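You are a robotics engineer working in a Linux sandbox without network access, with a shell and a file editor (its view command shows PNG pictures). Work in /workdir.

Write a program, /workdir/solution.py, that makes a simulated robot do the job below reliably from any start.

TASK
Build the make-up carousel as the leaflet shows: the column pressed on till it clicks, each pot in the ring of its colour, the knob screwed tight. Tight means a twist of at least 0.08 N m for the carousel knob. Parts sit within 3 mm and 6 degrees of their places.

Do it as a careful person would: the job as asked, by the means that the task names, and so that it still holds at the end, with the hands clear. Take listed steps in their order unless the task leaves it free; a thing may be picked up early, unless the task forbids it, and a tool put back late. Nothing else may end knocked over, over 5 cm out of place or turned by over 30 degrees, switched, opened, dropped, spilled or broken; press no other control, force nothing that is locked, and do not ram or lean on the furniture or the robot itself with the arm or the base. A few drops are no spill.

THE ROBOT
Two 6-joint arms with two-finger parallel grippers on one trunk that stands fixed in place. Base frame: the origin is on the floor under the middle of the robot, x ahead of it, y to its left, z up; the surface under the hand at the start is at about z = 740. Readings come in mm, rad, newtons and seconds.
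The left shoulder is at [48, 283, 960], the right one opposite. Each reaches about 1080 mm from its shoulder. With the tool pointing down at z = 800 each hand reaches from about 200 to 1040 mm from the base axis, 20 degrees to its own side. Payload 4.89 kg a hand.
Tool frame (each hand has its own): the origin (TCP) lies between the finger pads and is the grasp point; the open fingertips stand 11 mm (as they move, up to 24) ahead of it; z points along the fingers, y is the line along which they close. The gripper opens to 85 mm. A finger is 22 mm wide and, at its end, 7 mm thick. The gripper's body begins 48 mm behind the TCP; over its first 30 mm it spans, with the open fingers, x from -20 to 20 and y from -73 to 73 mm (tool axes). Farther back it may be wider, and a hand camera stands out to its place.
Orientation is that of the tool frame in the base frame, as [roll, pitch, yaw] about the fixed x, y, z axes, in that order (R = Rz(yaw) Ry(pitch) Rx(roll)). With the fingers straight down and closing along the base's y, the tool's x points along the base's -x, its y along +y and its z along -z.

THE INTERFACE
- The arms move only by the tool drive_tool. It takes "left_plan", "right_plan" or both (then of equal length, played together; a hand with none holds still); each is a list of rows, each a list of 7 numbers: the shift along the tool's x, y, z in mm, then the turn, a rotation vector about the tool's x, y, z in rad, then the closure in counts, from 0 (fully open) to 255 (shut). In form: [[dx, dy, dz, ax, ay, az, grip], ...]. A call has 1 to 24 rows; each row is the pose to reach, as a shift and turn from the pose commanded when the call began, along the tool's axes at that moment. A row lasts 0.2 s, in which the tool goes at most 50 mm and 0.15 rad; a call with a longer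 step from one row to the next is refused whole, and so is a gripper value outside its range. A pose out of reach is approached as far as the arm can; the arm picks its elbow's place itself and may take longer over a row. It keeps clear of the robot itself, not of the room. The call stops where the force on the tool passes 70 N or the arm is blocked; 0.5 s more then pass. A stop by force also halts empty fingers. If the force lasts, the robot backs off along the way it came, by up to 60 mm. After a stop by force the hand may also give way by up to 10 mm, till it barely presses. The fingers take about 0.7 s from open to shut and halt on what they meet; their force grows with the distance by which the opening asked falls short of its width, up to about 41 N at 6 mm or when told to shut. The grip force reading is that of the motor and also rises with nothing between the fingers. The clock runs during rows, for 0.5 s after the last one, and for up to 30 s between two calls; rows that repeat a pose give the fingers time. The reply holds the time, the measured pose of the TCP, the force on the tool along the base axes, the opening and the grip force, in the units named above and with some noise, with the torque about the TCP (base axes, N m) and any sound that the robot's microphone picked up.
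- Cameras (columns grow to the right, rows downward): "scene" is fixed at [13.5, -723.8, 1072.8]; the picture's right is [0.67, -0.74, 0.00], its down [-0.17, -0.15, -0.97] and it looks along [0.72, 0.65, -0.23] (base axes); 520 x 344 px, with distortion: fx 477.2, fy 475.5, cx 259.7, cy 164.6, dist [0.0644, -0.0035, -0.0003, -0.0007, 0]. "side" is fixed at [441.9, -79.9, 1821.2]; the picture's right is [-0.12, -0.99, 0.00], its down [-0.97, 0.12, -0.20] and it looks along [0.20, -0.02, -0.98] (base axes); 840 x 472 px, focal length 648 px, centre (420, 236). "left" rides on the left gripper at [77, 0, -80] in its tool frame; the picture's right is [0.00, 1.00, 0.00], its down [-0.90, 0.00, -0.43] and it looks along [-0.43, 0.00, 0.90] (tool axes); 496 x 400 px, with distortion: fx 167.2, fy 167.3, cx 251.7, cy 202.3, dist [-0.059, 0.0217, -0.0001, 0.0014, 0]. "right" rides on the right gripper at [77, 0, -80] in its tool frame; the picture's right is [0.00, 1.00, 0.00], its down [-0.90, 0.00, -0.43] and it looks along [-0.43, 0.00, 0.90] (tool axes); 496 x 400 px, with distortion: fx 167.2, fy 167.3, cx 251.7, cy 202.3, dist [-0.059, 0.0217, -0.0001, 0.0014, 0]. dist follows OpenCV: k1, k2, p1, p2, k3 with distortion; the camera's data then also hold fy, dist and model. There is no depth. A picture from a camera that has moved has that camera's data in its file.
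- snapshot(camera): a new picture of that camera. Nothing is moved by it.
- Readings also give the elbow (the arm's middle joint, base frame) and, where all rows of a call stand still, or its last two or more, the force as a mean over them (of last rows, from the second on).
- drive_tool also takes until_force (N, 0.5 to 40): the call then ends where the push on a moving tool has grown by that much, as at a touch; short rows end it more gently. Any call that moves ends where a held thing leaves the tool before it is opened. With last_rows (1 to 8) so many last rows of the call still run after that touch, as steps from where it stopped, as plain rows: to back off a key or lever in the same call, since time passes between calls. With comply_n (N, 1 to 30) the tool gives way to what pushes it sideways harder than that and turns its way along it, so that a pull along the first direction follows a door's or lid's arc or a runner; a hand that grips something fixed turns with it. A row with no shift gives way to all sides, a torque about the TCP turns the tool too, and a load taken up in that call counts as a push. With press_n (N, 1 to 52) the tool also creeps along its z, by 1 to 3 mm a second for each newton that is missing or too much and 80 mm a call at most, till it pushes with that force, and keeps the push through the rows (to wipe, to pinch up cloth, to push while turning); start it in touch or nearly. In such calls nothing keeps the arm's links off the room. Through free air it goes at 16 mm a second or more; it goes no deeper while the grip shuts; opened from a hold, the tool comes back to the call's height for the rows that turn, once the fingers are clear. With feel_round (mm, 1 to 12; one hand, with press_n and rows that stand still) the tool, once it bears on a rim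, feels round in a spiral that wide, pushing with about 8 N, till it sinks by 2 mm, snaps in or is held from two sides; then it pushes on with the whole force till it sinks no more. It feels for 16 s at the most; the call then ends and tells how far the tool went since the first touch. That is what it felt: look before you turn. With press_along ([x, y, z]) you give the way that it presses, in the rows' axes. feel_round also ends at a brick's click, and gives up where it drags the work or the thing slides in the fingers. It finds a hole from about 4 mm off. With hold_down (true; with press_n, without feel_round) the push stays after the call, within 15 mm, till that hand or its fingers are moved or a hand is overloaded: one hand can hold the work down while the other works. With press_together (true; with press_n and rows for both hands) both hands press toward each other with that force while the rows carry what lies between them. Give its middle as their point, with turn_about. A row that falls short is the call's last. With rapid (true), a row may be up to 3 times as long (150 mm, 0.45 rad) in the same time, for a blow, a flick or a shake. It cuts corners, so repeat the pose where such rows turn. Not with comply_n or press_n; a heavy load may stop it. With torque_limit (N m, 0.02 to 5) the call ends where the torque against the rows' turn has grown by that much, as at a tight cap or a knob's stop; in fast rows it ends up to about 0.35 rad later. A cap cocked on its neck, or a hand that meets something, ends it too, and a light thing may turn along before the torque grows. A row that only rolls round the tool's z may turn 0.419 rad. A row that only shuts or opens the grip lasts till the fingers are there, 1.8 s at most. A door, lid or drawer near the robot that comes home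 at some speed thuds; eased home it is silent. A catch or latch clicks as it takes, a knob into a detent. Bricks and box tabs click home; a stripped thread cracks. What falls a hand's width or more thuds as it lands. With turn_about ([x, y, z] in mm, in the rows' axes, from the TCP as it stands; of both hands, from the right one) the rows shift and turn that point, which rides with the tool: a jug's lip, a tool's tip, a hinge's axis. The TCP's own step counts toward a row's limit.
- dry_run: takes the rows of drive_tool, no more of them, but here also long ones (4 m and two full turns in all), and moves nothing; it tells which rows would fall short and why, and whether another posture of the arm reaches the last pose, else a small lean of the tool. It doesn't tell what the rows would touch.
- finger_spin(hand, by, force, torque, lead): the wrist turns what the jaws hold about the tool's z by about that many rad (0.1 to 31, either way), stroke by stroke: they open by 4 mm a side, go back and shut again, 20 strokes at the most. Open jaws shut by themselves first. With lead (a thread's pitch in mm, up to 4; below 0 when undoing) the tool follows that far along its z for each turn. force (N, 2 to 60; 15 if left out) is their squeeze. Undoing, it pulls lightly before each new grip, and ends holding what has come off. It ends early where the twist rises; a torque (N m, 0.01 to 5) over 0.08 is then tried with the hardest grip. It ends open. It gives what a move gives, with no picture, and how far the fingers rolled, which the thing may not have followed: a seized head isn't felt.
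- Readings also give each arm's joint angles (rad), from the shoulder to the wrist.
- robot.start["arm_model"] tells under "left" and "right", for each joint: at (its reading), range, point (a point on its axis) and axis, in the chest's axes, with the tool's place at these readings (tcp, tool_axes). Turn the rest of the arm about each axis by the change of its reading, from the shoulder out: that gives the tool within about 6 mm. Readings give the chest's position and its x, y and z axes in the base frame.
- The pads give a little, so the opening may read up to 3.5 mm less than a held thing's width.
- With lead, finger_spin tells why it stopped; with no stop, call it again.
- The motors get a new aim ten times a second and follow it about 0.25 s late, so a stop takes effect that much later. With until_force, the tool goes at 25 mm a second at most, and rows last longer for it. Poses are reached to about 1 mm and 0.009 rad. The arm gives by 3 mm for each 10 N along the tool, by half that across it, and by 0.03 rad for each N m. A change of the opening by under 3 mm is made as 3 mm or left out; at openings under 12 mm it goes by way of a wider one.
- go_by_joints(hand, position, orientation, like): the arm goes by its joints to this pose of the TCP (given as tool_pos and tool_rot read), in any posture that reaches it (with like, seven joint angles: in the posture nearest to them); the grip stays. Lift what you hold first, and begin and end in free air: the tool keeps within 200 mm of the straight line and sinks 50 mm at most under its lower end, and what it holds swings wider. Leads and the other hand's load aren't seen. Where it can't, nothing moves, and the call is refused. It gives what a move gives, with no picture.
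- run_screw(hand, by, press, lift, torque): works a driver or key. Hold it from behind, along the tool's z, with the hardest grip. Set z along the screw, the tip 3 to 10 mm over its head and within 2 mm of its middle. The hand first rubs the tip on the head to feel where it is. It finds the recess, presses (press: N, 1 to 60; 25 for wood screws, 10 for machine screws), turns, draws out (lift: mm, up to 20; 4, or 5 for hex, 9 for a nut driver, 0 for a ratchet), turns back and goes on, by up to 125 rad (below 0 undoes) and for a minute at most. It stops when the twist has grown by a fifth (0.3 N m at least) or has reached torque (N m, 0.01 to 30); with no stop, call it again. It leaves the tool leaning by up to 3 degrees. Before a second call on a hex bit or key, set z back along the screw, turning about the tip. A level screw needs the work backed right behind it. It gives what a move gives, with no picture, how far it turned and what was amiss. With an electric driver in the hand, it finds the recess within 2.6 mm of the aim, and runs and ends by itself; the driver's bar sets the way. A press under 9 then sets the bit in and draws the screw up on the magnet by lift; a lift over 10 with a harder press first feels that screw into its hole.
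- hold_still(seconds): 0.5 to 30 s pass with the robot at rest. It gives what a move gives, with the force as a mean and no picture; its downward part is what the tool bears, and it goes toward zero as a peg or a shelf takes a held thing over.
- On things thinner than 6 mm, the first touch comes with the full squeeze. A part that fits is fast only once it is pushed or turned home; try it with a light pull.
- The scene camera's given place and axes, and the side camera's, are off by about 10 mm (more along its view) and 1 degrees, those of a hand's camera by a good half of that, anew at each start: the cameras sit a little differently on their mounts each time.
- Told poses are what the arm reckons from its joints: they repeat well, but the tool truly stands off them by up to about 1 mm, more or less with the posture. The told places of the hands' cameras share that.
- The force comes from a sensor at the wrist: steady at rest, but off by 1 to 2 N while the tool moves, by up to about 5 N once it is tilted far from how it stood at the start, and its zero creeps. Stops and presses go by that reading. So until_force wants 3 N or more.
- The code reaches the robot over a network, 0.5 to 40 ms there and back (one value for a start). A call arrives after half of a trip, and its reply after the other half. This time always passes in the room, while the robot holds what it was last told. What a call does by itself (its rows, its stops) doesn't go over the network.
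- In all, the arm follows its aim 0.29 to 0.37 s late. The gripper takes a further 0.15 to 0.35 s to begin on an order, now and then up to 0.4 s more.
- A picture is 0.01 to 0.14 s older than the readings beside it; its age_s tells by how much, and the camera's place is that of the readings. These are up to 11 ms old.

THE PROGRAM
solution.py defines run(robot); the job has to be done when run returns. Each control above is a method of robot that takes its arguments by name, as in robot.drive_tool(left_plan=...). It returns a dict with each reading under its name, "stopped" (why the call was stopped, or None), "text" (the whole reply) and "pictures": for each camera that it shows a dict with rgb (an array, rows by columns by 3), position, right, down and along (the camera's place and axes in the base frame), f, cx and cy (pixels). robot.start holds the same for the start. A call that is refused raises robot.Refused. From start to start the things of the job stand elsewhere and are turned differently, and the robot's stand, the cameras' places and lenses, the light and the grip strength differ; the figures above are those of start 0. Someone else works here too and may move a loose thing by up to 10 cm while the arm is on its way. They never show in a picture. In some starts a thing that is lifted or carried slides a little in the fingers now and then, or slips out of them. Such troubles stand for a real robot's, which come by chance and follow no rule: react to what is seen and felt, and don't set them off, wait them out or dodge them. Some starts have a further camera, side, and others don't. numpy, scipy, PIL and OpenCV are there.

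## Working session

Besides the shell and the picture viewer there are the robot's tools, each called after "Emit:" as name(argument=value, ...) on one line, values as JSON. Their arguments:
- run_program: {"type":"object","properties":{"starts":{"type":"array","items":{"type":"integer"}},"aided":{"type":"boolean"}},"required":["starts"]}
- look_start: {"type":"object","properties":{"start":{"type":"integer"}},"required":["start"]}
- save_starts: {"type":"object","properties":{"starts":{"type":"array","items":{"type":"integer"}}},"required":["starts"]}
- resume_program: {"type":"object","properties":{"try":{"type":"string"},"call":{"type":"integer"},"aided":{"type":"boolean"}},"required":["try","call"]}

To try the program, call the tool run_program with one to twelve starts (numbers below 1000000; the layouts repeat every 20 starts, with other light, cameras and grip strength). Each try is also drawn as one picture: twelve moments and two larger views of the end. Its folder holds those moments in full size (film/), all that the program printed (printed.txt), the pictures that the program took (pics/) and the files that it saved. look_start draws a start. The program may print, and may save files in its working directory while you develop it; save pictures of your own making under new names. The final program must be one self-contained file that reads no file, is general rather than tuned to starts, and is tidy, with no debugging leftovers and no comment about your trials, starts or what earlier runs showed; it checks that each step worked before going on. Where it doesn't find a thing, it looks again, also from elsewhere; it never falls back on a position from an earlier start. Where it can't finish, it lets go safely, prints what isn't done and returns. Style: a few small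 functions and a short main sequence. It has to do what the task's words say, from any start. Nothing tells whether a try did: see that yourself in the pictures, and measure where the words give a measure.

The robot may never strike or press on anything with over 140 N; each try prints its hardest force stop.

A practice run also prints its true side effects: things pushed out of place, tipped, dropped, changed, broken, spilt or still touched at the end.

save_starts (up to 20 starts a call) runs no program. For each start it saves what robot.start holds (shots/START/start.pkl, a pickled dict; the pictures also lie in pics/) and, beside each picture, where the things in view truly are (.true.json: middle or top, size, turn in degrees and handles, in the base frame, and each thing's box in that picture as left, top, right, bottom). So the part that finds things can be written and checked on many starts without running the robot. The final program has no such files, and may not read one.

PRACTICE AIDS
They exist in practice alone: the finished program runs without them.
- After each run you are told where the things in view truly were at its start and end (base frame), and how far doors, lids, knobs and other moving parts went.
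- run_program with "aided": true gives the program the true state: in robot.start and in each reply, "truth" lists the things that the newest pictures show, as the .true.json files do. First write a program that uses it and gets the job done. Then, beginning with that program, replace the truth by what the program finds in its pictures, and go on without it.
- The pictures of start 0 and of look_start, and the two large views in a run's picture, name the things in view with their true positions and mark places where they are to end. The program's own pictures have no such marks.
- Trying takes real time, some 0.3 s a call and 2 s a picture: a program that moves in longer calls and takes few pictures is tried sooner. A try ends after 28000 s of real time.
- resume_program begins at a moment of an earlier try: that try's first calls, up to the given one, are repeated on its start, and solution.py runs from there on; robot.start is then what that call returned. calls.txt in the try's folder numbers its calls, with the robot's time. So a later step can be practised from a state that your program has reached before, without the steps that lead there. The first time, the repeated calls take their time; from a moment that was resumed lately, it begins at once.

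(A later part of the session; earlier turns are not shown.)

```bash
cd /workdir; cat src/c_view.py src/d_find.py
```

```text
# ---------------------------------------------------------------- pictures

class View:
    """A hand camera's picture. Mount and white are that camera's offset and colour cast."""

    def __init__(self, picture, mount, white, tool, opening):
        self.told = frame(picture["position"], [picture["right"], picture["down"], picture["along"]])
        self.mount, self.white, self.tool, self.rgb = mount, white, tool, picture["rgb"]
        self.focal = np.array([picture["f"], picture.get("fy", picture["f"])])
        self.centre = np.array([picture["cx"], picture["cy"]])
        self.distortion = picture.get("dist", [0] * 5)
        self.image = cv2.GaussianBlur(self.rgb.astype(np.float32), (0, 0), 0.7)
        self.contrast = opponents(self.image)
        self.grain = grain(opponents(np.log(self.image + 20)))
        self.open = self.past_gripper(opening)

    def camera(self):
        return self.told @ pose(self.mount[:3], self.mount[3:] / 100)

    def project(self, points):
        local = apply(np.linalg.inv(self.camera()), points)
        x, y = np.moveaxis(local[..., :2] / np.maximum(local[..., 2:], 1), -1, 0).clip(-3, 3)
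        k1, k2, p1, p2, k3 = self.distortion
        r2 = np.minimum(x * x + y * y, 4.5)
        radial = 1 + r2 * (k1 + r2 * (k2 + r2 * k3))
        return np.stack([x * radial + 2 * p1 * x * y + p2 * (r2 + 2 * x * x),
                         y * radial + 2 * p2 * x * y + p1 * (r2 + 2 * y * y)], -1) * self.focal + self.centre

    def past_gripper(self, opening):
        """Mask of the pixels that the gripper leaves free."""
        covered = np.zeros(self.image.shape[:2], np.uint8)
        for corners in gripper_blocks(opening):
            cv2.fillConvexPoly(covered, cv2.convexHull(self.project(apply(self.tool, corners)).astype(np.int32)), 1)
        covered[[0, -1]] = covered[:, [0, -1]] = 1
        return 1 - cv2.dilate(covered, np.ones((7, 7), np.uint8)).astype(np.float32)

    def showing(self, colour, pixels):
        """1 at those of the pixels that are nearest to this colour, else 0."""
        red, green, blue = np.moveaxis(np.log(sample(self.image, pixels) / self.white + 8), -1, 0)
        tint = red - green + 1j * ((red + green) / 2 - blue)
        gaps = {name: np.abs(tint[..., None] - tints).min(-1) for name, tints in TINTS.items()}
        return np.float32(gaps[colour] <= np.min(list(gaps.values()), 0))

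    def sees(self, points, blockers=()):
        """Which of the points are in the picture, and hidden neither by the gripper nor by a (shape, pose)."""
        visible = sample(self.open, self.project(points)) > 0.99
        for shape, place in blockers:
            inverse = np.linalg.inv(place)
            visible[visible] = ~shape.hides(apply(inverse, points[visible]), apply(inverse, self.camera()[:3, 3]))
        return visible

    def trace(self, shape, place, blockers=()):
        """The visible outline of a shape: its points, their pixels and the normals there."""
        points, tangents = shape.outline(apply(np.linalg.inv(place), self.camera()[:3, 3]))
        pixels = self.project(apply(place, points))
        normals = unit(self.project(apply(place, points + 0.1 * tangents)) - pixels)[:, ::-1] * [1, -1]
        keep = self.sees(apply(place, points), blockers)
        return points[keep], pixels[keep], normals[keep]

    def edges_near(self, pixels, normals, span):
        """For each pixel, the offset along its normal to the likeliest edge and how clear that is."""
        offsets = np.arange(-span - 1, span + 1.1, 0.5)
        profile = sample(self.contrast, pixels[:, None] + normals[:, None] * offsets[:, None], cv2.INTER_CUBIC)
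        slope = np.linalg.norm(profile[:, 2:] - profile[:, :-2], axis=2)
        before, here, after = slope[:, :-2], slope[:, 1:-1], slope[:, 2:]
        peak = (here >= before) & (here > after)
        offsets = offsets[2:-2] + 0.25 * (before - after) / np.minimum(before - 2 * here + after, -1e-6)
        best = np.arange(len(pixels)), np.argmax(peak * here / (1 + (offsets / span) ** 2), 1)
        strength = peak[best] * here[best] / (profile[..., 0].mean(1) + 35)
        return offsets[best] * peak[best], strength / (strength + 0.03)

    def agreement(self, pixels, normals):
        """From -1 to 1: how well the picture's edges at these pixels run across these normals."""
        x, y = normals[..., 0], normals[..., 1]
        return (sample(self.grain, pixels) * np.stack([x * x - y * y, 2 * x * y], -1)).sum(-1)


def colour_cast(views):
    """The colour of the brightest things in these pictures, which are white."""
    pixels = np.vstack([view.image[::4, ::4].reshape(-1, 3) for view in views])
    white = pixels[pixels[:, 2] >= np.percentile(pixels[:, 2], 98)].mean(0) * (0.99, 1, 1.01)
    return white / white.mean()


def sample(image, pixels, method=cv2.INTER_LINEAR):
    flat = np.asarray(pixels, np.float32).reshape(-1, 2)
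    padded = np.resize(flat, (len(flat) // 1000 + 1, 1000, 2))
    values = cv2.remap(image, padded, None, method).reshape(-1, *image.shape[2:])
    return values[:len(flat)].reshape(np.shape(pixels)[:-1] + image.shape[2:])


def opponents(image):
    """Brightness and two colour differences; these count more, as shadows hardly change them."""
    return cv2.transform(image, np.array([[0.58, 0.58, 0.58], [2.2, -2.2, 0], [1.1, 1.1, -2.2]]))


def grain(image):
    """Edge direction at each pixel as a doubled-angle vector, of length 1 on clear edges."""
    gx, gy = (cv2.Sobel(image, cv2.CV_32F, dx, 1 - dx, scale=1 / 8) for dx in (1, 0))
    energy = (gx * gx + gy * gy).sum(2)
    noise = 6 * np.median(energy[energy > 0])
    return np.dstack([(gx * gx - gy * gy).sum(2), 2 * (gx * gy).sum(2)]) / (energy + noise)[..., None]


# ---------------------------------------------------------------- fitting shapes to pictures

def slide(shape, place, views, span, blockers=()):
    """Shift a shape sideways to where its outline best agrees with the pictures."""
    steps = np.arange(-span, span + 0.1, 2.0)
    shifts = np.array(list(itertools.product(steps, steps, (-4, 0, 4))))
    total = np.zeros(len(shifts))
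    for view in views:
        points, pixels, normals = view.trace(shape, place, blockers)
        points = apply(place, points)
        rates = np.array([view.project(points + axis) - pixels for axis in np.eye(3)])
        total += (view.agreement(pixels + np.tensordot(shifts, rates, 1), normals) - 0.3).sum(1)
    return shifted(place, shifts[total.argmax()]), total.max()


def swivel(axis, pieces, views, blockers):
    """The turn about an axis at which some round (shape, pose) pieces best agree with the pictures."""
    angles = np.arange(-0.35, 0.35, 0.005)
    total = np.zeros(len(angles))
    for view, (shape, place) in itertools.product(views, pieces):
        points, _, normals = view.trace(shape, place, [blocker for blocker in blockers if blocker[1] is not place])
        shifts = np.array([(turned(axis, angle) @ place - place)[:3, 3] for angle in angles])
        total += view.agreement(view.project(apply(place, points) + shifts[:, None]), normals).sum(1)
    return angles[total.argmax()]


def refine(shape, place, views, doubt, blockers=(), axes=np.eye(4), spans=(4, 3, 2, 1.5), mount=None):
    """Pull a shape's outline onto the edges in the pictures.

    The doubt says how far it may be off along and about the given axes. With a mount,
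    that camera offset is fitted too.
    """
    pivot = axes.copy()
    pivot[:3, 3] = apply(place, shape.middle)
    local = relative(pivot, place)
    doubt = np.r_[doubt, [] if mount is None else [10, 10, 10, 2, 2, 2]]
    free = np.diag(doubt)[doubt > 0]
    values = (np.r_[np.zeros(6), [] if mount is None else mount] / doubt.clip(1e-9))[doubt > 0]

    def placed(values):
        change = values @ free
        if mount is not None:
            mount[:] = change[6:]
        return pivot @ pose(change[:3], change[3:6]) @ local

    def misfit(values):
        at = placed(values)
        return np.concatenate([values * 0.5] + [weights * ((view.project(apply(at, points)) - targets) * normals).sum(1)
                                                for view, points, targets, normals, weights in matches])

    for span in spans:
        matches = []
        for view in views:
            points, pixels, normals = view.trace(shape, placed(values), blockers)
            offsets, weights = view.edges_near(pixels, normals, span)
            matches.append((view, points, pixels + offsets[:, None] * normals, normals, weights))
        values = least_squares(misfit, values, loss="soft_l1", f_scale=0.3, max_nfev=8).x
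    return placed(values)


def support(shape, place, views, blockers=()):
    """For every visible point of the outline, from 0 to 1: whether the pictures show an edge there."""
    found = [[0.0]]
    for view in views:
        _, pixels, normals = view.trace(shape, place, blockers)
        offsets, weights = view.edges_near(pixels, normals, 1.5)
        found.append((weights > 0) * view.agreement(pixels, normals).clip(0) * np.exp(-(offsets / 1.2) ** 2))
    return np.concatenate(found)


# ---------------------------------------------------------------- finding parts

CELL = 3.0
RING_ORBIT = 44
AREA = (260, -680), (980, 600)
LEVELS = {"divider": [34], "column": [28, 46, 64]}
RIMS = {"foot": (10, 65, 71), "large tray": (24, 85, 92), "small tray": (14, 73, 80), "bearing": (14, 7, 26)}


def floor_grid(low, high, height):
    x, y = np.meshgrid(np.arange(low[0], high[0], CELL), np.arange(low[1], high[1], CELL), indexing="ij")
    return np.dstack([x, y, np.full_like(x, height)])


def overlay_views(views, grid, measure):
    """Average what the views measure at the points of a level grid, trusting steep views most."""
    total, weights = 0, 0.02
    for view in views:
        pixels = view.project(grid)
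        weight = sample(view.open, pixels) * unit(view.camera()[:3, 3] - grid)[..., 2].clip(0) ** 4
        total, weights = total + weight * measure(view, pixels), weights + weight
    return total / weights


def roundness(view, pixels, inner, outer):
    """How well the edges round each grid point follow circles of these radii."""
    steps = np.arange(-32, 33) * CELL
    offsets = steps + 1j * steps[:, None]
    band = (abs(offsets) > inner) & (abs(offsets) < outer)
    kernel = band * np.exp(2j * np.angle(offsets)) / band.sum()
    edges = grain(np.log(sample(view.image, pixels) + 20)) * sample(view.open, pixels)[..., None]
    return cv2.filter2D(edges[..., 0], -1, kernel.real) + cv2.filter2D(edges[..., 1], -1, kernel.imag)


def likely_spots(name, views, low, high, level, taken=(), count=3):
    """The likeliest places of a part within a rectangle, leaving out the taken (centre, radius) discs."""
    if name in RIMS:
        height, inner, outer = RIMS[name]
        grid = floor_grid(np.subtract(low, outer), np.add(high, outer), level + height)
        heat = overlay_views(views, grid, lambda view, pixels: roundness(view, pixels, inner, outer))
        tinted = overlay_views(views, grid, lambda view, pixels: 1 - sum(view.showing(c, pixels) for c in ("white", "felt")))
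        heat *= 1 - cv2.GaussianBlur(tinted, (0, 0), outer / 2 / CELL)
    else:
        heat, size = 0, 7 if name in ("divider", "column") else 0.6 * SHAPES[name].radius
        for height in LEVELS.get(name, [18]):
            grid = floor_grid(np.subtract(low, 60), np.add(high, 60), level + height)
            share = overlay_views(views, grid, lambda view, pixels: view.showing(COLOURS[name], pixels))
            heat += cv2.GaussianBlur(share, (0, 0), size / CELL) - 2 * cv2.GaussianBlur(share, (0, 0), 50 / CELL)
    heat[(grid[..., :2] < low).any(-1) | (grid[..., :2] > high).any(-1)] = 0
    for centre, radius in taken:
        heat[apart(grid, centre) < radius] = 0
    spots = []
    while len(spots) < count and heat.max() > 0.08:
        patches = cv2.connectedComponents(np.uint8(heat > 0.6 * heat.max()))[1]
        spots.append(np.r_[grid[patches == patches.flat[heat.argmax()]][:, :2].mean(0), level])
        heat[(apart(grid, spots[-1]) < 36) | (heat == heat.max())] = 0
    return spots


def find_board(views):
    """The parts board's pose and half sizes, from the felt that covers it."""
    grid = floor_grid(*AREA, FELT)
    felt = overlay_views(views, grid, lambda view, pixels: view.showing("felt", pixels)) > 0.5
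    _, labels, stats, _ = cv2.connectedComponentsWithStats(cv2.morphologyEx(np.uint8(felt), cv2.MORPH_OPEN, np.ones((5, 5))))
    patch = labels == 1 + stats[1:, cv2.CC_STAT_AREA].argmax()
    centre, size, degrees = cv2.minAreaRect(np.float32(grid[patch][:, :2]))
    yaw = np.radians((degrees + 45) % 90 - 45)
    return pose((*centre, TABLE), yaw * UP), np.sort(size) / 2 + 6


def centred(name, middle, turn):
    return pose(middle) @ turn @ pose(-SHAPES[name].middle)


def usual_rests(name, spot):
    """The usual ways in which a part rests at a spot: pose, doubt of its turn, and how usual it is."""
    shape = SHAPES[name]
    around = np.arange(12) * np.pi / 6
    level, loose, half = (0, 0, 0), (0.15, 0.15, 0.2), shape.height / 2
    ways = [(pose(), half, level, 1), (pose(), half, loose, 0.8)]
    if name == "divider":
        ways = [(pose(turn=yaw / 2 * UP) @ pose(turn=(roll, 0, 0)), height, loose, 1)
                for roll, height in ((0, half), (np.pi / 2, 2)) for yaw in around]
    elif name in COLOURS:
        ways += [(pose(turn=(np.pi, 0, 0)), half, level, 0.9)]
        ways += [(pose(turn=np.pi / 2 * heading(yaw)), shape.radius, (0.02, 0.02, 0.2), 0.8) for yaw in around]
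    if name in ("bearing", "knob", *POTS):
        ways += [(pose(turn=0.27 * heading(yaw)), half, loose, 0.8) for yaw in around[::2]]
    return [(centred(name, spot + height * UP, turn), doubt, usual) for turn, height, doubt, usual in ways]


def colour_share(name, place, views, blockers=()):
    """How much of what lies just inside a part's outline has its colour, leaving out where a twin is behind."""
    shape, shares = SHAPES[name], [[0.0] * 5]
    twins = [blocker for blocker in blockers if blocker[0] is shape]
    for view in views:
        inside = apply(place, shape.middle + (view.trace(shape, place, blockers)[0] - shape.middle) * (0.7, 0.7, 0.8))
        own = view.sees(inside, blockers) & view.sees(2 * inside - view.camera()[:3, 3], twins)
        shares.append(view.showing(COLOURS[name], view.project(inside[own])))
    return np.concatenate(shares).mean()


def best_fit(name, rests, views, span, blockers):
    """Starting from these rests, the pose that explains the pictures best, and the evidence for it."""
    shape = SHAPES[name]
    tries = [(*slide(shape, place, views, span, blockers), doubt, usual) for place, doubt, usual in rests]
    fits = []
    for place, _, doubt, usual in sorted(tries, key=lambda found: -found[1] * found[3])[:6]:
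        place = refine(shape, place, views, (10, 10, 5, *doubt), blockers, spans=(3, 3, 2, 1.5))
        if name == "divider" and place[2, 2] < 0:
            place = place @ pose(2 * shape.middle, (np.pi, 0, 0))
        sunk = apply(place, shape.cloud)[:, 2].min() < TABLE - 5
        fits.append((place, 0 if sunk else usual * (support(shape, place, views, blockers) - 0.2).sum()))
    return max(fits, key=lambda fit: fit[1])


def colour_rating(name, view, others):
    """A function that tells how much of the part's colour the picture has at rows of pixels; others may hide it."""
    image = view.showing(COLOURS[name], np.dstack(np.meshgrid(*map(np.arange, view.open.shape[::-1]))))
    for shape, place in others:
        cv2.fillConvexPoly(image, cv2.convexHull(view.project(apply(place, shape.cloud)).astype(np.int32)), 0.4)
    image = cv2.GaussianBlur(np.where(view.open, image, np.float32(0.4)), (0, 0), 1.5)
    return lambda pixels: sample(image, pixels).mean(1)


def rim_rating(view):
    """A function that tells how well the picture's edges run along loops of pixels."""
    image = cv2.GaussianBlur(view.grain * view.open[..., None], (0, 0), 2.5)

    def rate(pixels):
        x, y = np.moveaxis(unit(np.roll(pixels, 1, 1) - np.roll(pixels, -1, 1)), -1, 0)
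        return (sample(image, pixels) * np.stack([y * y - x * x, -2 * x * y], -1)).sum(-1).mean(1)
    return rate


def fallen_rests(name, spot, views, others):
    """Ways in which a part may lie near a spot after a fall: a random search that breeds from the likeliest poses."""
    shape, random, count = SHAPES[name], np.random.default_rng(), 12000
    if name in COLOURS:
        points = random.choice(shape.cloud[shape.cloud[:, 2] < 124], 80)  # the column's tip is of steel
        ratings, turns = [colour_rating(name, view, others) for view in views], Rotation.random(count)
    else:
        points = heading(np.arange(48) * np.pi / 24) * (shape.radius - 1) + RIMS[name][0] * UP
        ratings, turns = [rim_rating(view) for view in views], Rotation.from_rotvec(random.normal(0, 0.25, (count, 3)))
    middles = np.c_[spot[:2] + random.uniform(-45, 45, (count, 2)), random.uniform(TABLE, spot[2] + 75, count)]
    for spread in (10, 8, 6, 5, 4, 3, 2, 1, 1):
        placed = np.float32(middles[:, None] + (points - shape.middle) @ turns.inv().as_matrix())
        ranking = np.argsort(-sum(rate(view.project(placed)) for rate, view in zip(ratings, views)))
        parents, noise = np.resize(ranking[:25 * spread], 4000), random.normal(0, spread, (4000, 6)) * random.random((4000, 1))
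        noise[0] = 0
        middles = middles[parents] + noise[:, :3]
        turns = Rotation.from_rotvec(noise[:, 3:] / max(shape.radius, shape.height / 2)) * turns[parents]
    turns = [pose(turn=turns[0].as_rotvec()) @ pose(turn=(x, y, 0)) for x in np.arange(-2, 3) * 0.08 for y in np.arange(-2, 3) * 0.08]
    if name == "column":
        turns += [turn @ pose(turn=(np.pi, 0, 0)) for turn in turns]
    if name in ("knob", *POTS):  # too stubby for their colour to tell how they are turned
        turns += [pose(turn=lean * heading(yaw)) for lean in np.arange(0.05, 3.1, 0.3) for yaw in np.arange(0, 6.28, 0.3 / np.sin(lean))]
    return [(centred(name, middles[0], turn), (0.2, 0.2, 0.2), 0.9) for turn in turns]


def slot_angle(tray, views):
    """How far the large tray's slots are turned, from its bright pairs of ribs; 0 if these are hidden."""
    angles = np.radians(np.arange(-45, 45, 0.25))
    out = heading(angles[:, None] + np.arange(4) * np.pi / 2)[:, :, None]
    ribs = apply(tray, [out * np.r_[20:29:2, 78:85][:, None] + 24 * UP + side * np.cross(UP, out) for side in (-4.5, 0, 4.5)])
    score = 0
    for view in views:
        left, gap, right = np.log(sample(view.image, view.project(ribs)).sum(-1) + 30)
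        score += ((np.minimum(left, right) - gap).clip(-0.2, 0.2) * view.sees(ribs).all(0)).sum((1, 2))
    return angles[score.argmax()] if score.max() > 2 else 0


def ring_angles(tray, views):
    """In which direction from the small tray's axis the ring of each colour lies, a third of a turn apart."""
    angles = np.radians(np.arange(360))
    shares = {}
    for pot in POTS:
        circles = apply(tray, RING_ORBIT * heading(angles)[:, None] + circle(SHAPES[pot].radius + 2, 9))
        shares[pot] = sum((view.showing(pot, view.project(circles)) * view.sees(circles)).mean(1) for view in views)
    _, first, thirds = max((sum(shares[pot][(first + third) % 360] for pot, third in zip(POTS, thirds)), first, thirds)
                           for first in range(360) for thirds in ((0, 120, 240), (0, 240, 120)))
    return {pot: np.radians(first + third) for pot, third in zip(POTS, thirds)}
```

```bash
cd /workdir; cat src/e_hand.py src/f_table.py
```

```text
# ---------------------------------------------------------------- one arm

ELBOW_UP = (0, 0.5, 0, 1.5, 2, 1.57, 0)
WRIST_LEVEL = (0.3, 0.6, 0, 2.2, 1.2, -1.36, 0)
PITCH = 1.25


class Hand:
    """An arm with its gripper and camera. Aim is the commanded pose of the tool, tool the measured one."""

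    def __init__(self, robot, name):
        self.robot, self.name, self.side = robot, name, 1 if name == "left" else -1
        self.model = {key: np.array(value, float) for key, value in robot.start["arm_model"][name].items()}
        self.chest = frame(robot.start["chest position"], robot.start["chest axes"])
        self.flange = frame(self.model["tcp"], self.model["tool_axes"])
        self.base = apply(self.chest, self.model["point"][0])
        self.home = downward((430, self.side * 480, 1050))
        self.mount, self.white = np.zeros(6), np.ones(3)
        self.closure, self.load, self.hold, self.gripped, self.clicked = 0, None, None, 0, False
        self.read(robot.start)

    def read(self, reply):
        self.reply = reply
        self.tool = self.aim = pose(self.reading("tool_pos"), Rotation.from_euler("xyz", self.reading("tool_rot")).as_rotvec())
        self.opening = float(self.reading("opening"))
        self.clicked |= any(line.startswith("heard") and "snap" in line for line in reply.get("text", "").splitlines())

    def reading(self, key):
        return np.array(self.reply[f"{self.name}_{key}"], float)

    def forward(self, joints):
        """The tool's pose at these joint angles, and a point and the axis of each joint."""
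        link, points, axes = self.chest, [], []
        for point, axis, angle in zip(self.model["point"], self.model["axis"], joints - self.model["at"]):
            points.append(apply(link, point))
            axes.append(link[:3, :3] @ axis)
            link = link @ pose(point, axis * angle) @ pose(-point)
        return link @ self.flange, np.array(points), np.array(axes)

    def solve(self, target, posture=ELBOW_UP):
        """Joint angles for a tool pose, well inside the arm's limits and above the table, or None."""
        joints = np.array(posture, float)
        for _ in range(40):
            tool, points, axes = self.forward(joints)
            error = np.r_[target[:3, 3] - tool[:3, 3], 200 * turn_of(target @ np.linalg.inv(tool))]
            if np.linalg.norm(error) < 0.5:
                easy = 0.35 < joints[3] < 2.75 and abs(np.sin(joints[5])) > 0.35 and abs(joints[6]) < 2.9
                return joints if easy and points[4:6, 2].min() > TABLE + 110 else None
            rates = np.c_[np.cross(axes, tool[:3, 3] - points), 200 * axes].T
            change = rates.T @ np.linalg.solve(rates @ rates.T + 100 * np.eye(6), error)
            joints = np.clip(joints + change * min(1, 0.4 / abs(change).max()), *self.model["range"].T)
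        return None

    def reaches(self, *targets):
        return all(self.solve(target) is not None for target in targets)

    def within_reach(self, target):
        """The pose itself, or the nearest one toward the arm's base that it can take."""
        for distance in range(0, 300, 15):
            nearer = shifted(target, distance * unit((self.base - target[:3, 3]) * (1, 1, 0)))
            if self.reaches(nearer):
                return nearer
        return target

    def route(self, target):
        """The poses from here to a target; a wide turn gets one halfway, to go round as the wrist allows."""
        middle, here, there = between(self.aim, target, 0.5), self.reading("joint angles"), self.solve(target)
        if there is None or abs(there - here)[6] + np.linalg.norm(turn_of(relative(self.aim, target))) < 2.5:
            return [self.aim, target]
        middle[:3, :3] = self.forward((here + there) / 2)[0][:3, :3]
        return [self.aim, middle, target]

    def carried(self):
        """The pose of the held part."""
        return self.tool @ np.linalg.inv(self.hold)

    def wrist(self, tool):
        """Points under the housings of the wrist joints at a tool pose."""
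        joints = self.solve(tool)
        if joints is None:
            return np.zeros((0, 3))
        first, second, third = self.forward(joints)[1][4:]
        centres = np.vstack([np.linspace(1.3 * first - 0.3 * second, second, 5), 1.3 * second - 0.3 * third])
        ball = np.vstack([circle(64 * np.cos(angle), -64 * np.sin(angle))[::6] for angle in np.linspace(0, 1.5, 6)])
        return (centres[:, None] + ball).reshape(-1, 3)

    def cloud(self, tool):
        """Points on the hand, its wrist and what it holds at a tool pose."""
        load = [apply(tool @ np.linalg.inv(self.hold), self.load.shape.cloud[::5])] if self.load else []
        return np.vstack([apply(tool, hand_cloud(round(self.opening))), self.wrist(tool), *load])

    def drive(self, steps, **options):
        rows = [[*map(float, step), self.closure] for step in steps]
        self.read(self.robot.drive_tool(**{f"{self.name}_plan": rows}, **options))
        if self.load and self.opening < self.gripped - 2.5:
            part, self.load = self.load, None
            part.place, part.fallen = self.carried(), True
            raise Trouble(f"the {part.kind} slipped out of the fingers")

    def move(self, *waypoints, pace=45, **options):
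        """Drive through the waypoints in straight lines. False where a touch or a limit ended that early."""
        path = []
        for start, end in zip((self.aim, *waypoints), waypoints):
            shift, turn = np.linalg.norm(np.split(step_of(relative(start, end)), 2), axis=1)
            count = int(max(shift / pace, turn / 0.13) + 0.998)
            path += [between(start, end, min(row / count, 1)) for row in range(1, count + 2) if count]
        for first in range(0, len(path), 22):
            start, rows = self.aim, path[first:first + 22]
            self.drive([step_of(relative(start, row)) for row in rows + rows[-1:]], **options)
            if self.reply["stopped"] or np.linalg.norm(rows[-1][:3, 3] - self.tool[:3, 3]) > 5:
                return False
            self.aim = between(rows[-1], self.tool, 0.3)
        return True

    def go(self, *waypoints, **options):
        if not self.move(*waypoints, **options):
            raise Trouble(f"the {self.name} hand was stopped on its way")

    def stay(self, rows=1, **options):
        aim = self.aim
        self.drive(np.zeros((rows, 6)), **options)
        if not options and np.linalg.norm((aim - self.tool)[:3, 3]) < 1.5:
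            self.aim = aim

    def set_opening(self, opening, wait=True):
        self.closure = int(255 * np.clip(1 - opening / 85, 0, 1))
        if wait:
            self.stay()

    def press(self, force, **options):
        """Push straight down with this force, then ease off."""
        self.stay(10, press_n=force, press_along=list(map(float, -self.tool[2, :3])), **options)
        for _ in range(3):
            load = self.reading("contact_force")[2]
            if load > 5:
                self.drive([np.r_[0.3 * load * self.tool[2, :3], 0, 0, 0]] * 3)

    def swing(self, target, posture):
        """Go to a pose in another posture of the arm. False if the robot finds no way."""
        angles = Rotation.from_matrix(target[:3, :3]).as_euler("xyz")
        try:
            self.read(self.robot.go_by_joints(hand=self.name, position=target[:3, 3].tolist(),
                                              orientation=angles.tolist(), like=list(posture)))
        except self.robot.Refused:
            return False
        return True

    def spin(self, angle):
        """Screw on what is between the fingers, then open and come back to the same pose. True if the twist rose."""
        start = self.aim
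        self.read(self.robot.finger_spin(hand=self.name, by=angle, force=20, torque=0.15, lead=PITCH))
        rose = "twist" in (self.reply["stopped"] or "")
        self.set_opening(self.opening, wait=False)
        self.go(*self.route(start)[1:])
        return rose

    def tighten(self, torque):
        """Turn with the hardest grip, in small steps, till the wrist feels this torque. False if it doesn't."""
        start, opening = self.aim, self.opening
        self.set_opening(0)
        rest = self.reading("wrist_torque")[2]
        for _ in range(50):
            self.go(self.aim @ pose(turn=0.007 * UP))
            if self.reading("wrist_torque")[2] - rest > torque:
                return True
        self.set_opening(opening)
        self.go(start)
        return False

    def view(self):
        picture = self.robot.snapshot(camera=self.name)["pictures"][self.name]
        return View(picture, self.mount, self.white, self.tool, self.opening)


# ---------------------------------------------------------------- what is known of the table

GRIPS = {  # height at which a part is gripped, how far the fingertips pass it, and the width there
    "foot": (42, 9, 16), "bearing": (8, 4.5, 50), "large tray": (30, 4, 32), "divider": (38, 10, 4),
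    "column": (95, 18, 14), "small tray": (38, 12, 26), "knob": (21, 7, 32),
    **{pot: (SHAPES[pot].height - 10, 10, 2 * SHAPES[pot].radius) for pot in POTS},
}
SEATS = {  # what carries a part, and where on it
    "bearing": ("foot", (0, 0, 16)), "large tray": ("foot", (0, 0, 30)), "divider": ("large tray", (53, 0, 4)),
    "column": ("large tray", (0, 0, 34)), "small tray": ("large tray", (0, 0, 109)), "knob": ("small tray", (0, 0, 59)),
    **{pot: ("small tray", (RING_ORBIT, 0, 4)) for pot in POTS},
}
HOLDERS = [(115, y, 0) for y in (-72, -24, 24, 72)]  # where the board holds the dividers
THREAD = 8
SLIDE = 9  # how far a part may slide down in the fingers and still be fitted
FLOORS = {"foot": 13, "large tray": 4, "small tray": 4}
AROUND = [pose(turn=angle * UP) for angle in np.arange(24) * np.pi / 12]


class Part:
    """A part of the kit. A hold is a pose of the tool in the part's frame."""

    def __init__(self, kind, place):
        self.kind, self.shape, self.place = kind, SHAPES[kind], place
        self.waist, self.bite, self.girth = GRIPS[kind]
        self.fitted = self.checked = self.fallen = False
        self.tries = 0

    @property
    def centre(self):
        return apply(self.place, self.shape.middle)

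    def width(self, hold):
        return round(2 * abs(hold[:3, 1]) @ self.shape.half) if self.kind == "divider" else self.girth

    def waist_holds(self):
        upward = self.place[2, :3]
        sides = [(0, np.arctan2(upward[1], upward[0]) + step * np.pi / 12) for step in range(24)]
        if self.kind == "divider":
            sides = itertools.product((0, -29, 29), (0, np.pi))
        for (x, yaw), step, share in itertools.product(sides, [0] if "tray" in self.kind else range(-11, 13), (1, 0.6, 0.3)):
            hold = downward((x, 0, self.waist), yaw, step * np.pi / 12) @ pose((share * self.bite - fingertip(self.girth)) * UP)
            if self.kind == "divider" or abs((self.place @ hold)[2, 1]) < 0.35:
                yield hold, 25 * (1 - share) + 4 * min(abs(step), 2) + 3 * abs(x)

    def edge_holds(self):
        """A divider that has fallen over is pinched by its ends with slanting fingers, or else square on by any edges."""
        face = np.sign(self.place[2, 1])
        for side, slant in itertools.product((-face, face), (0.8, 0.6, 1.0)):
            corner = downward((0, -1.2 * face, 30), side * face * np.pi / 2, side * slant)
            yield corner @ pose((-11 * side, 0, -fingertip(62))), 40
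        for yaw, depth in itertools.product(AROUND[::6], (1.2, 5)):
            hold = pose(self.shape.middle, (face * np.pi / 2, 0, 0)) @ yaw
            yield hold @ pose((depth - fingertip(self.width(hold))) * UP), 50 - depth

    def holds(self):
        """The holds that come from above, each with its drawbacks. After failed tries, others get a chance."""
        fallen_over = self.kind == "divider" and abs(self.place[2, 1]) > 0.3
        for hold, cost in itertools.chain(self.waist_holds(), self.edge_holds() if fallen_over else ()):
            if from_above(self.place @ hold):
                cost += 12 * (np.pi - lean_of(self.place @ hold)) + 100 * (not from_above(hold))
                yield hold, cost + np.random.uniform(0, 25 * max(self.tries - 2, 0))

    def rests_at(self, spot, hold):
        """Poses on the table at a spot: upright if the hold allows it, else lying."""
        axis = np.eye(3)[0] if self.kind == "divider" else hold[:3, 1]
        turns = [pose()] if from_above(hold) else [pose(turn=sign * np.pi / 2 * axis) for sign in (-1, 1)]
        rests = [shifted(turn, -apply(turn, self.shape.middle) * (1, 1, 0) - apply(turn, self.shape.cloud)[:, 2].min() * UP)
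                 for turn in turns]
        return [pose(spot) @ yaw @ rest for rest in rests for yaw in AROUND]


class Relief:
    """Height maps of what stands on the table: the top of the loose things, and the carousel's top and underside."""

    def __init__(self, loose, carousel):
        maps = np.full((3, 500, 700), -9999, np.float32)
        maps[0] = TABLE
        for heights, points, sign in zip(maps, (loose, carousel, carousel), (1, 1, -1)):
            np.maximum.at(heights, self.cells(points), sign * points[:, 2])
        self.maps = {0: np.dstack(maps)}

    @staticmethod
    def cells(points):
        return tuple(np.clip(points[:, :2] / CELL + (0.5, 350.5), 0, (499, 699)).astype(int).T)

    def headroom(self, points, margin):
        """By how much the points clear, in height, everything that is within the margin of them sideways."""
        if margin not in self.maps:
            self.maps[margin] = cv2.dilate(self.maps[0], np.ones([2 * int(margin / CELL) + 1] * 2, np.uint8))
        over_loose, over, under = (points[:, 2:] * (1, 1, -1) - self.maps[margin][self.cells(points)]).T
        return np.minimum(over_loose, np.maximum(over, under - 2)).min()

    def crowding(self, points):
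        """0 where the points are well clear, more the tighter it gets, infinite where they would touch."""
        if self.headroom(points, 3) < 1.5:
            return np.inf
        return sum(weight for margin, weight in ((6, 25), (9, 12), (15, 6), (24, 3)) if self.headroom(points, margin) < 1.5)


class Table:
    """The parts board, the leaflet behind it and the parts, at first as far views show them."""

    def __init__(self, views):
        self.board, self.half = find_board(views)
        self.survey_board()
        self.parts, self.rings = [], {}
        for kind in SHAPES:
            count = 4 if kind == "divider" else 1
            spots = self.spots(kind, views, self.low, self.high, count=4)
            if kind == "column":  # only its shape tells it from the knob
                spots.sort(key=lambda spot: -slide(SHAPES[kind], pose(spot), views, 14)[1])
            self.parts += [Part(kind, pose((*spot[:2], FELT))) for spot in (spots + [self.board[:3, 3]] * 4)[:count]]

    def survey_board(self):
        self.low, self.high = self.board[:2, 3] - (390, 600), self.board[:2, 3] + (390, 600)
        leaflet = floor_grid((185, -225), (400, 225), 0)
        leaflet[..., 2] = 1.4 * (leaflet[..., 0] - 185)
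        ribs = [floor_grid((x - 23, y - 7), (x + 24, y + 8), 20) for x, y, _ in HOLDERS]
        felt = floor_grid(-self.half, self.half, FELT - TABLE)
        self.fixed = apply(self.board, np.vstack([points.reshape(-1, 3) for points in (leaflet, felt, *ribs)]))

    def __getitem__(self, kind):
        return next(part for part in self.parts if part.kind == kind)

    def spots(self, kind, views, low, high, level=TABLE + 5, count=3):
        """Likely places of a part, apart from those of other parts that look like it."""
        taken = [(part.centre, 0.75 * part.shape.radius + 6) for part in self.parts if COLOURS.get(part.kind) == COLOURS.get(kind)
                 and (part.fitted and kind in COLOURS or not part.fitted and part.kind != kind)]
        taken += [(apply(self.board, (310, y, 0)), 125) for y in range(-150, 151, 30)]  # the leaflet's pictures
        return likely_spots(kind, views, np.maximum(low, self.low), np.minimum(high, self.high), level, taken, count)

    def fitted(self):
        return [part for part in self.parts if part.fitted]

    def deck(self):
        """The topmost wide part of the carousel."""
        return [part for part in self.fitted() if part.kind in FLOORS][-1]

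    def blockers(self, part=None):
        return [(other.shape, other.place) for other in self.fitted() if other is not part]

    def lookalikes(self, part):
        return [other for other in self.parts if other is not part and COLOURS.get(other.kind) == COLOURS.get(part.kind)]

    def twin_at(self, part, place):
        """Another part of the same kind that is known to be at this place, or None."""
        return next((other for other in self.lookalikes(part) if other.kind == part.kind
                     and np.linalg.norm(other.centre - apply(place, part.shape.middle)) < 10), None)

    def relocate(self, part, place):
        """Note where a loose part was found; parts of one kind may stand in for each other."""
        twin = self.twin_at(part, place)
        if twin:
            twin.place, twin.fallen = part.place, part.fallen
        part.place = place

    def let_fall(self, part):
        """Take it that a part has come down on whatever is below it."""
        room = self.relief(part).headroom(apply(part.place, part.shape.cloud), 3)
        part.place = shifted(part.place, -max(room, 0) * UP)

    def move_carousel(self, motion):
        for part in self.fitted():
            part.place = motion @ part.place

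    def seats(self, part):
        """The poses in which a part is in its place."""
        carrier, offset = SEATS[part.kind]
        base = self[carrier].place
        if part.kind == "divider":
            others = np.array([other.centre for other in self.parts if other.kind == "divider" and other is not part])
            slots = [base @ yaw @ pose(offset) @ flip for flip in AROUND[::12] for yaw in AROUND[::6]]
            room = [min(40, *apart(slot[:3, 3], others)) for slot in slots]
            return [slot for slot, gap in zip(slots, room) if gap > max(room) - 1]
        return [base @ pose(turn=self.rings.get(part.kind, 0) * UP) @ pose(offset) @ yaw for yaw in AROUND]

    def in_seat(self, part):
        """Whether a loose part has been found right in its place."""
        offsets = [step_of(relative(seat, part.place)) for seat in self.seats(part)]
        return any(np.linalg.norm(off[:3]) < 3 and np.linalg.norm(off[3:5]) < 0.06 and abs(off[5]) < 0.14 for off in offsets)

    def follow_turn(self, views, load=()):
        """The trays turn freely: see how far they have. Gives that motion."""
        deck, angle = self.deck(), 0
        if deck.kind == "large tray":
            quarters = slot_angle(deck.place, views) + np.array([0, 1, -1, 2]) * np.pi / 2
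            filled = [sum(colour_share("divider", turned(deck.place, angle) @ part.place, views, [(deck.shape, deck.place)])
                          for part in self.fitted() if part.kind == "divider") for angle in quarters]
            angle = quarters[np.argmax(np.add(filled, (0.2, 0, 0, 0)))]
        if deck.kind == "small tray":
            pieces = [(RINGS[pot], self.seats(self[pot])[0]) for pot in POTS]
            pieces += [(part.shape, part.place) for part in self.fitted() if part.kind in POTS]
            angle = swivel(deck.place, pieces, views, self.blockers() + list(load))
        motion = turned(deck.place, angle)
        self.move_carousel(motion)
        return motion

    def read_rings(self, views):
        """Tell the small tray's rings by their colours, and turn its frame along with them."""
        tray = self["small tray"]
        angles = ring_angles(tray.place, views)
        self.move_carousel(turned(tray.place, angles["teal"]))
        self.rings = {pot: angle - angles["teal"] for pot, angle in angles.items()}

    def relief(self, without=None):
        loose, carousel = ([apply(part.place, part.shape.cloud) for part in self.parts if part is not without and part.fitted == fitted]
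                           for fitted in (False, True))
        return Relief(np.vstack([self.fixed, *loose]), np.vstack([np.zeros((0, 3)), *carousel]))

    def way_out(self, part):
        """The shift that brings a part out from under the large tray's rim, if it is there."""
        tray, points = self["large tray"], apply(part.place, part.shape.cloud)
        depth = tray.shape.radius + 6 - apart(points[points[:, 2] < tray.place[2, 3]], tray.centre).min(initial=np.inf)
        return unit((part.centre - tray.centre) * (1, 1, 0)) * (depth + 5) + 2 * UP if tray.fitted and depth > 0 else np.zeros(3)

    def pushes(self, part):
        """Ways to push a part aside: the tool's first pose, its opening, the drawbacks, and (that pose, the direction)."""
        relief, points, fingers = self.relief(part), apply(part.place, part.shape.cloud), hand_cloud(0)
        levels = np.linspace(points[:, 2].min() + 2, points[:, 2].max() - 2, 4)
        for yaw, side, tilt, level in itertools.product(np.arange(24) * np.pi / 12, (-1, 1), (0, 0.5, 0.9), levels):
            start = downward(part.centre, yaw, tilt) @ pose(-fingertip(0) * UP)
            way = side * start[:3, 1]
            start = shifted(start, (level - apply(start, fingers)[:, 2].min()) * UP + (((points - part.centre) @ way).min() - 20) * way)
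            if all(relief.headroom(apply(start, fingers) + step * way, 3) > 0 for step in range(15, 70, 10)):
                freed = sum(relief.headroom(points + step * way, margin) > -3 for step in (25, 55) for margin in (0, 6, 15, 24))
                yield start, 0, 5 * tilt + 2 * level - 12 * freed, (start, way)

    def levels(self, spot):
        """Heights of the surfaces near a spot that a loose part may rest on."""
        return [TABLE + 5] + [part.place[2, 3] + FLOORS[part.kind] for part in self.fitted()
                              if part.kind in FLOORS and apart(part.centre, spot) < part.shape.radius + 40]

    def inside_board(self, points):
        return (self.half - abs(apply(np.linalg.inv(self.board), points)[..., :2])).min(-1)

    def free_spot(self, part, hands):
        """The place nearest to a part where it can stand level, with room round it and in easy reach."""
        grid = np.vstack([apply(self.board, floor_grid((-300, -470), (125, 470), 0)[::3, ::3].reshape(-1, 3)), part.centre])
        inside = self.inside_board(grid)
        grid[:, 2] = np.where(inside > 0, FELT, TABLE)
        wanted = 122 if part.kind == "foot" else part.shape.radius + 90
        others = [(other.centre, other.shape.radius - 30 * (other.kind == "bearing" and part.kind == "foot"))
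                  for other in self.parts if other is not part and not (other.fitted and part.fitted)]
        others += [(centre, 15) for centre in apply(self.board, HOLDERS)]
        gaps = np.min([apart(grid, centre) - radius for centre, radius in others], 0)
        cost = apart(grid, part.centre) + 8 * (wanted - gaps).clip(0)
        for hand in hands:
            cost += 4 * (abs(apart(grid, hand.base) - 700) - 90).clip(0) + 8 * (-hand.side * grid[:, 1] - 200).clip(0)
        cost += 30 * (part.shape.radius + 35 * (part.kind != "foot") - abs(inside + 12)).clip(0)
        cost[-1] -= 80 * (part.kind == "foot")
        return grid[cost.argmin()]
```

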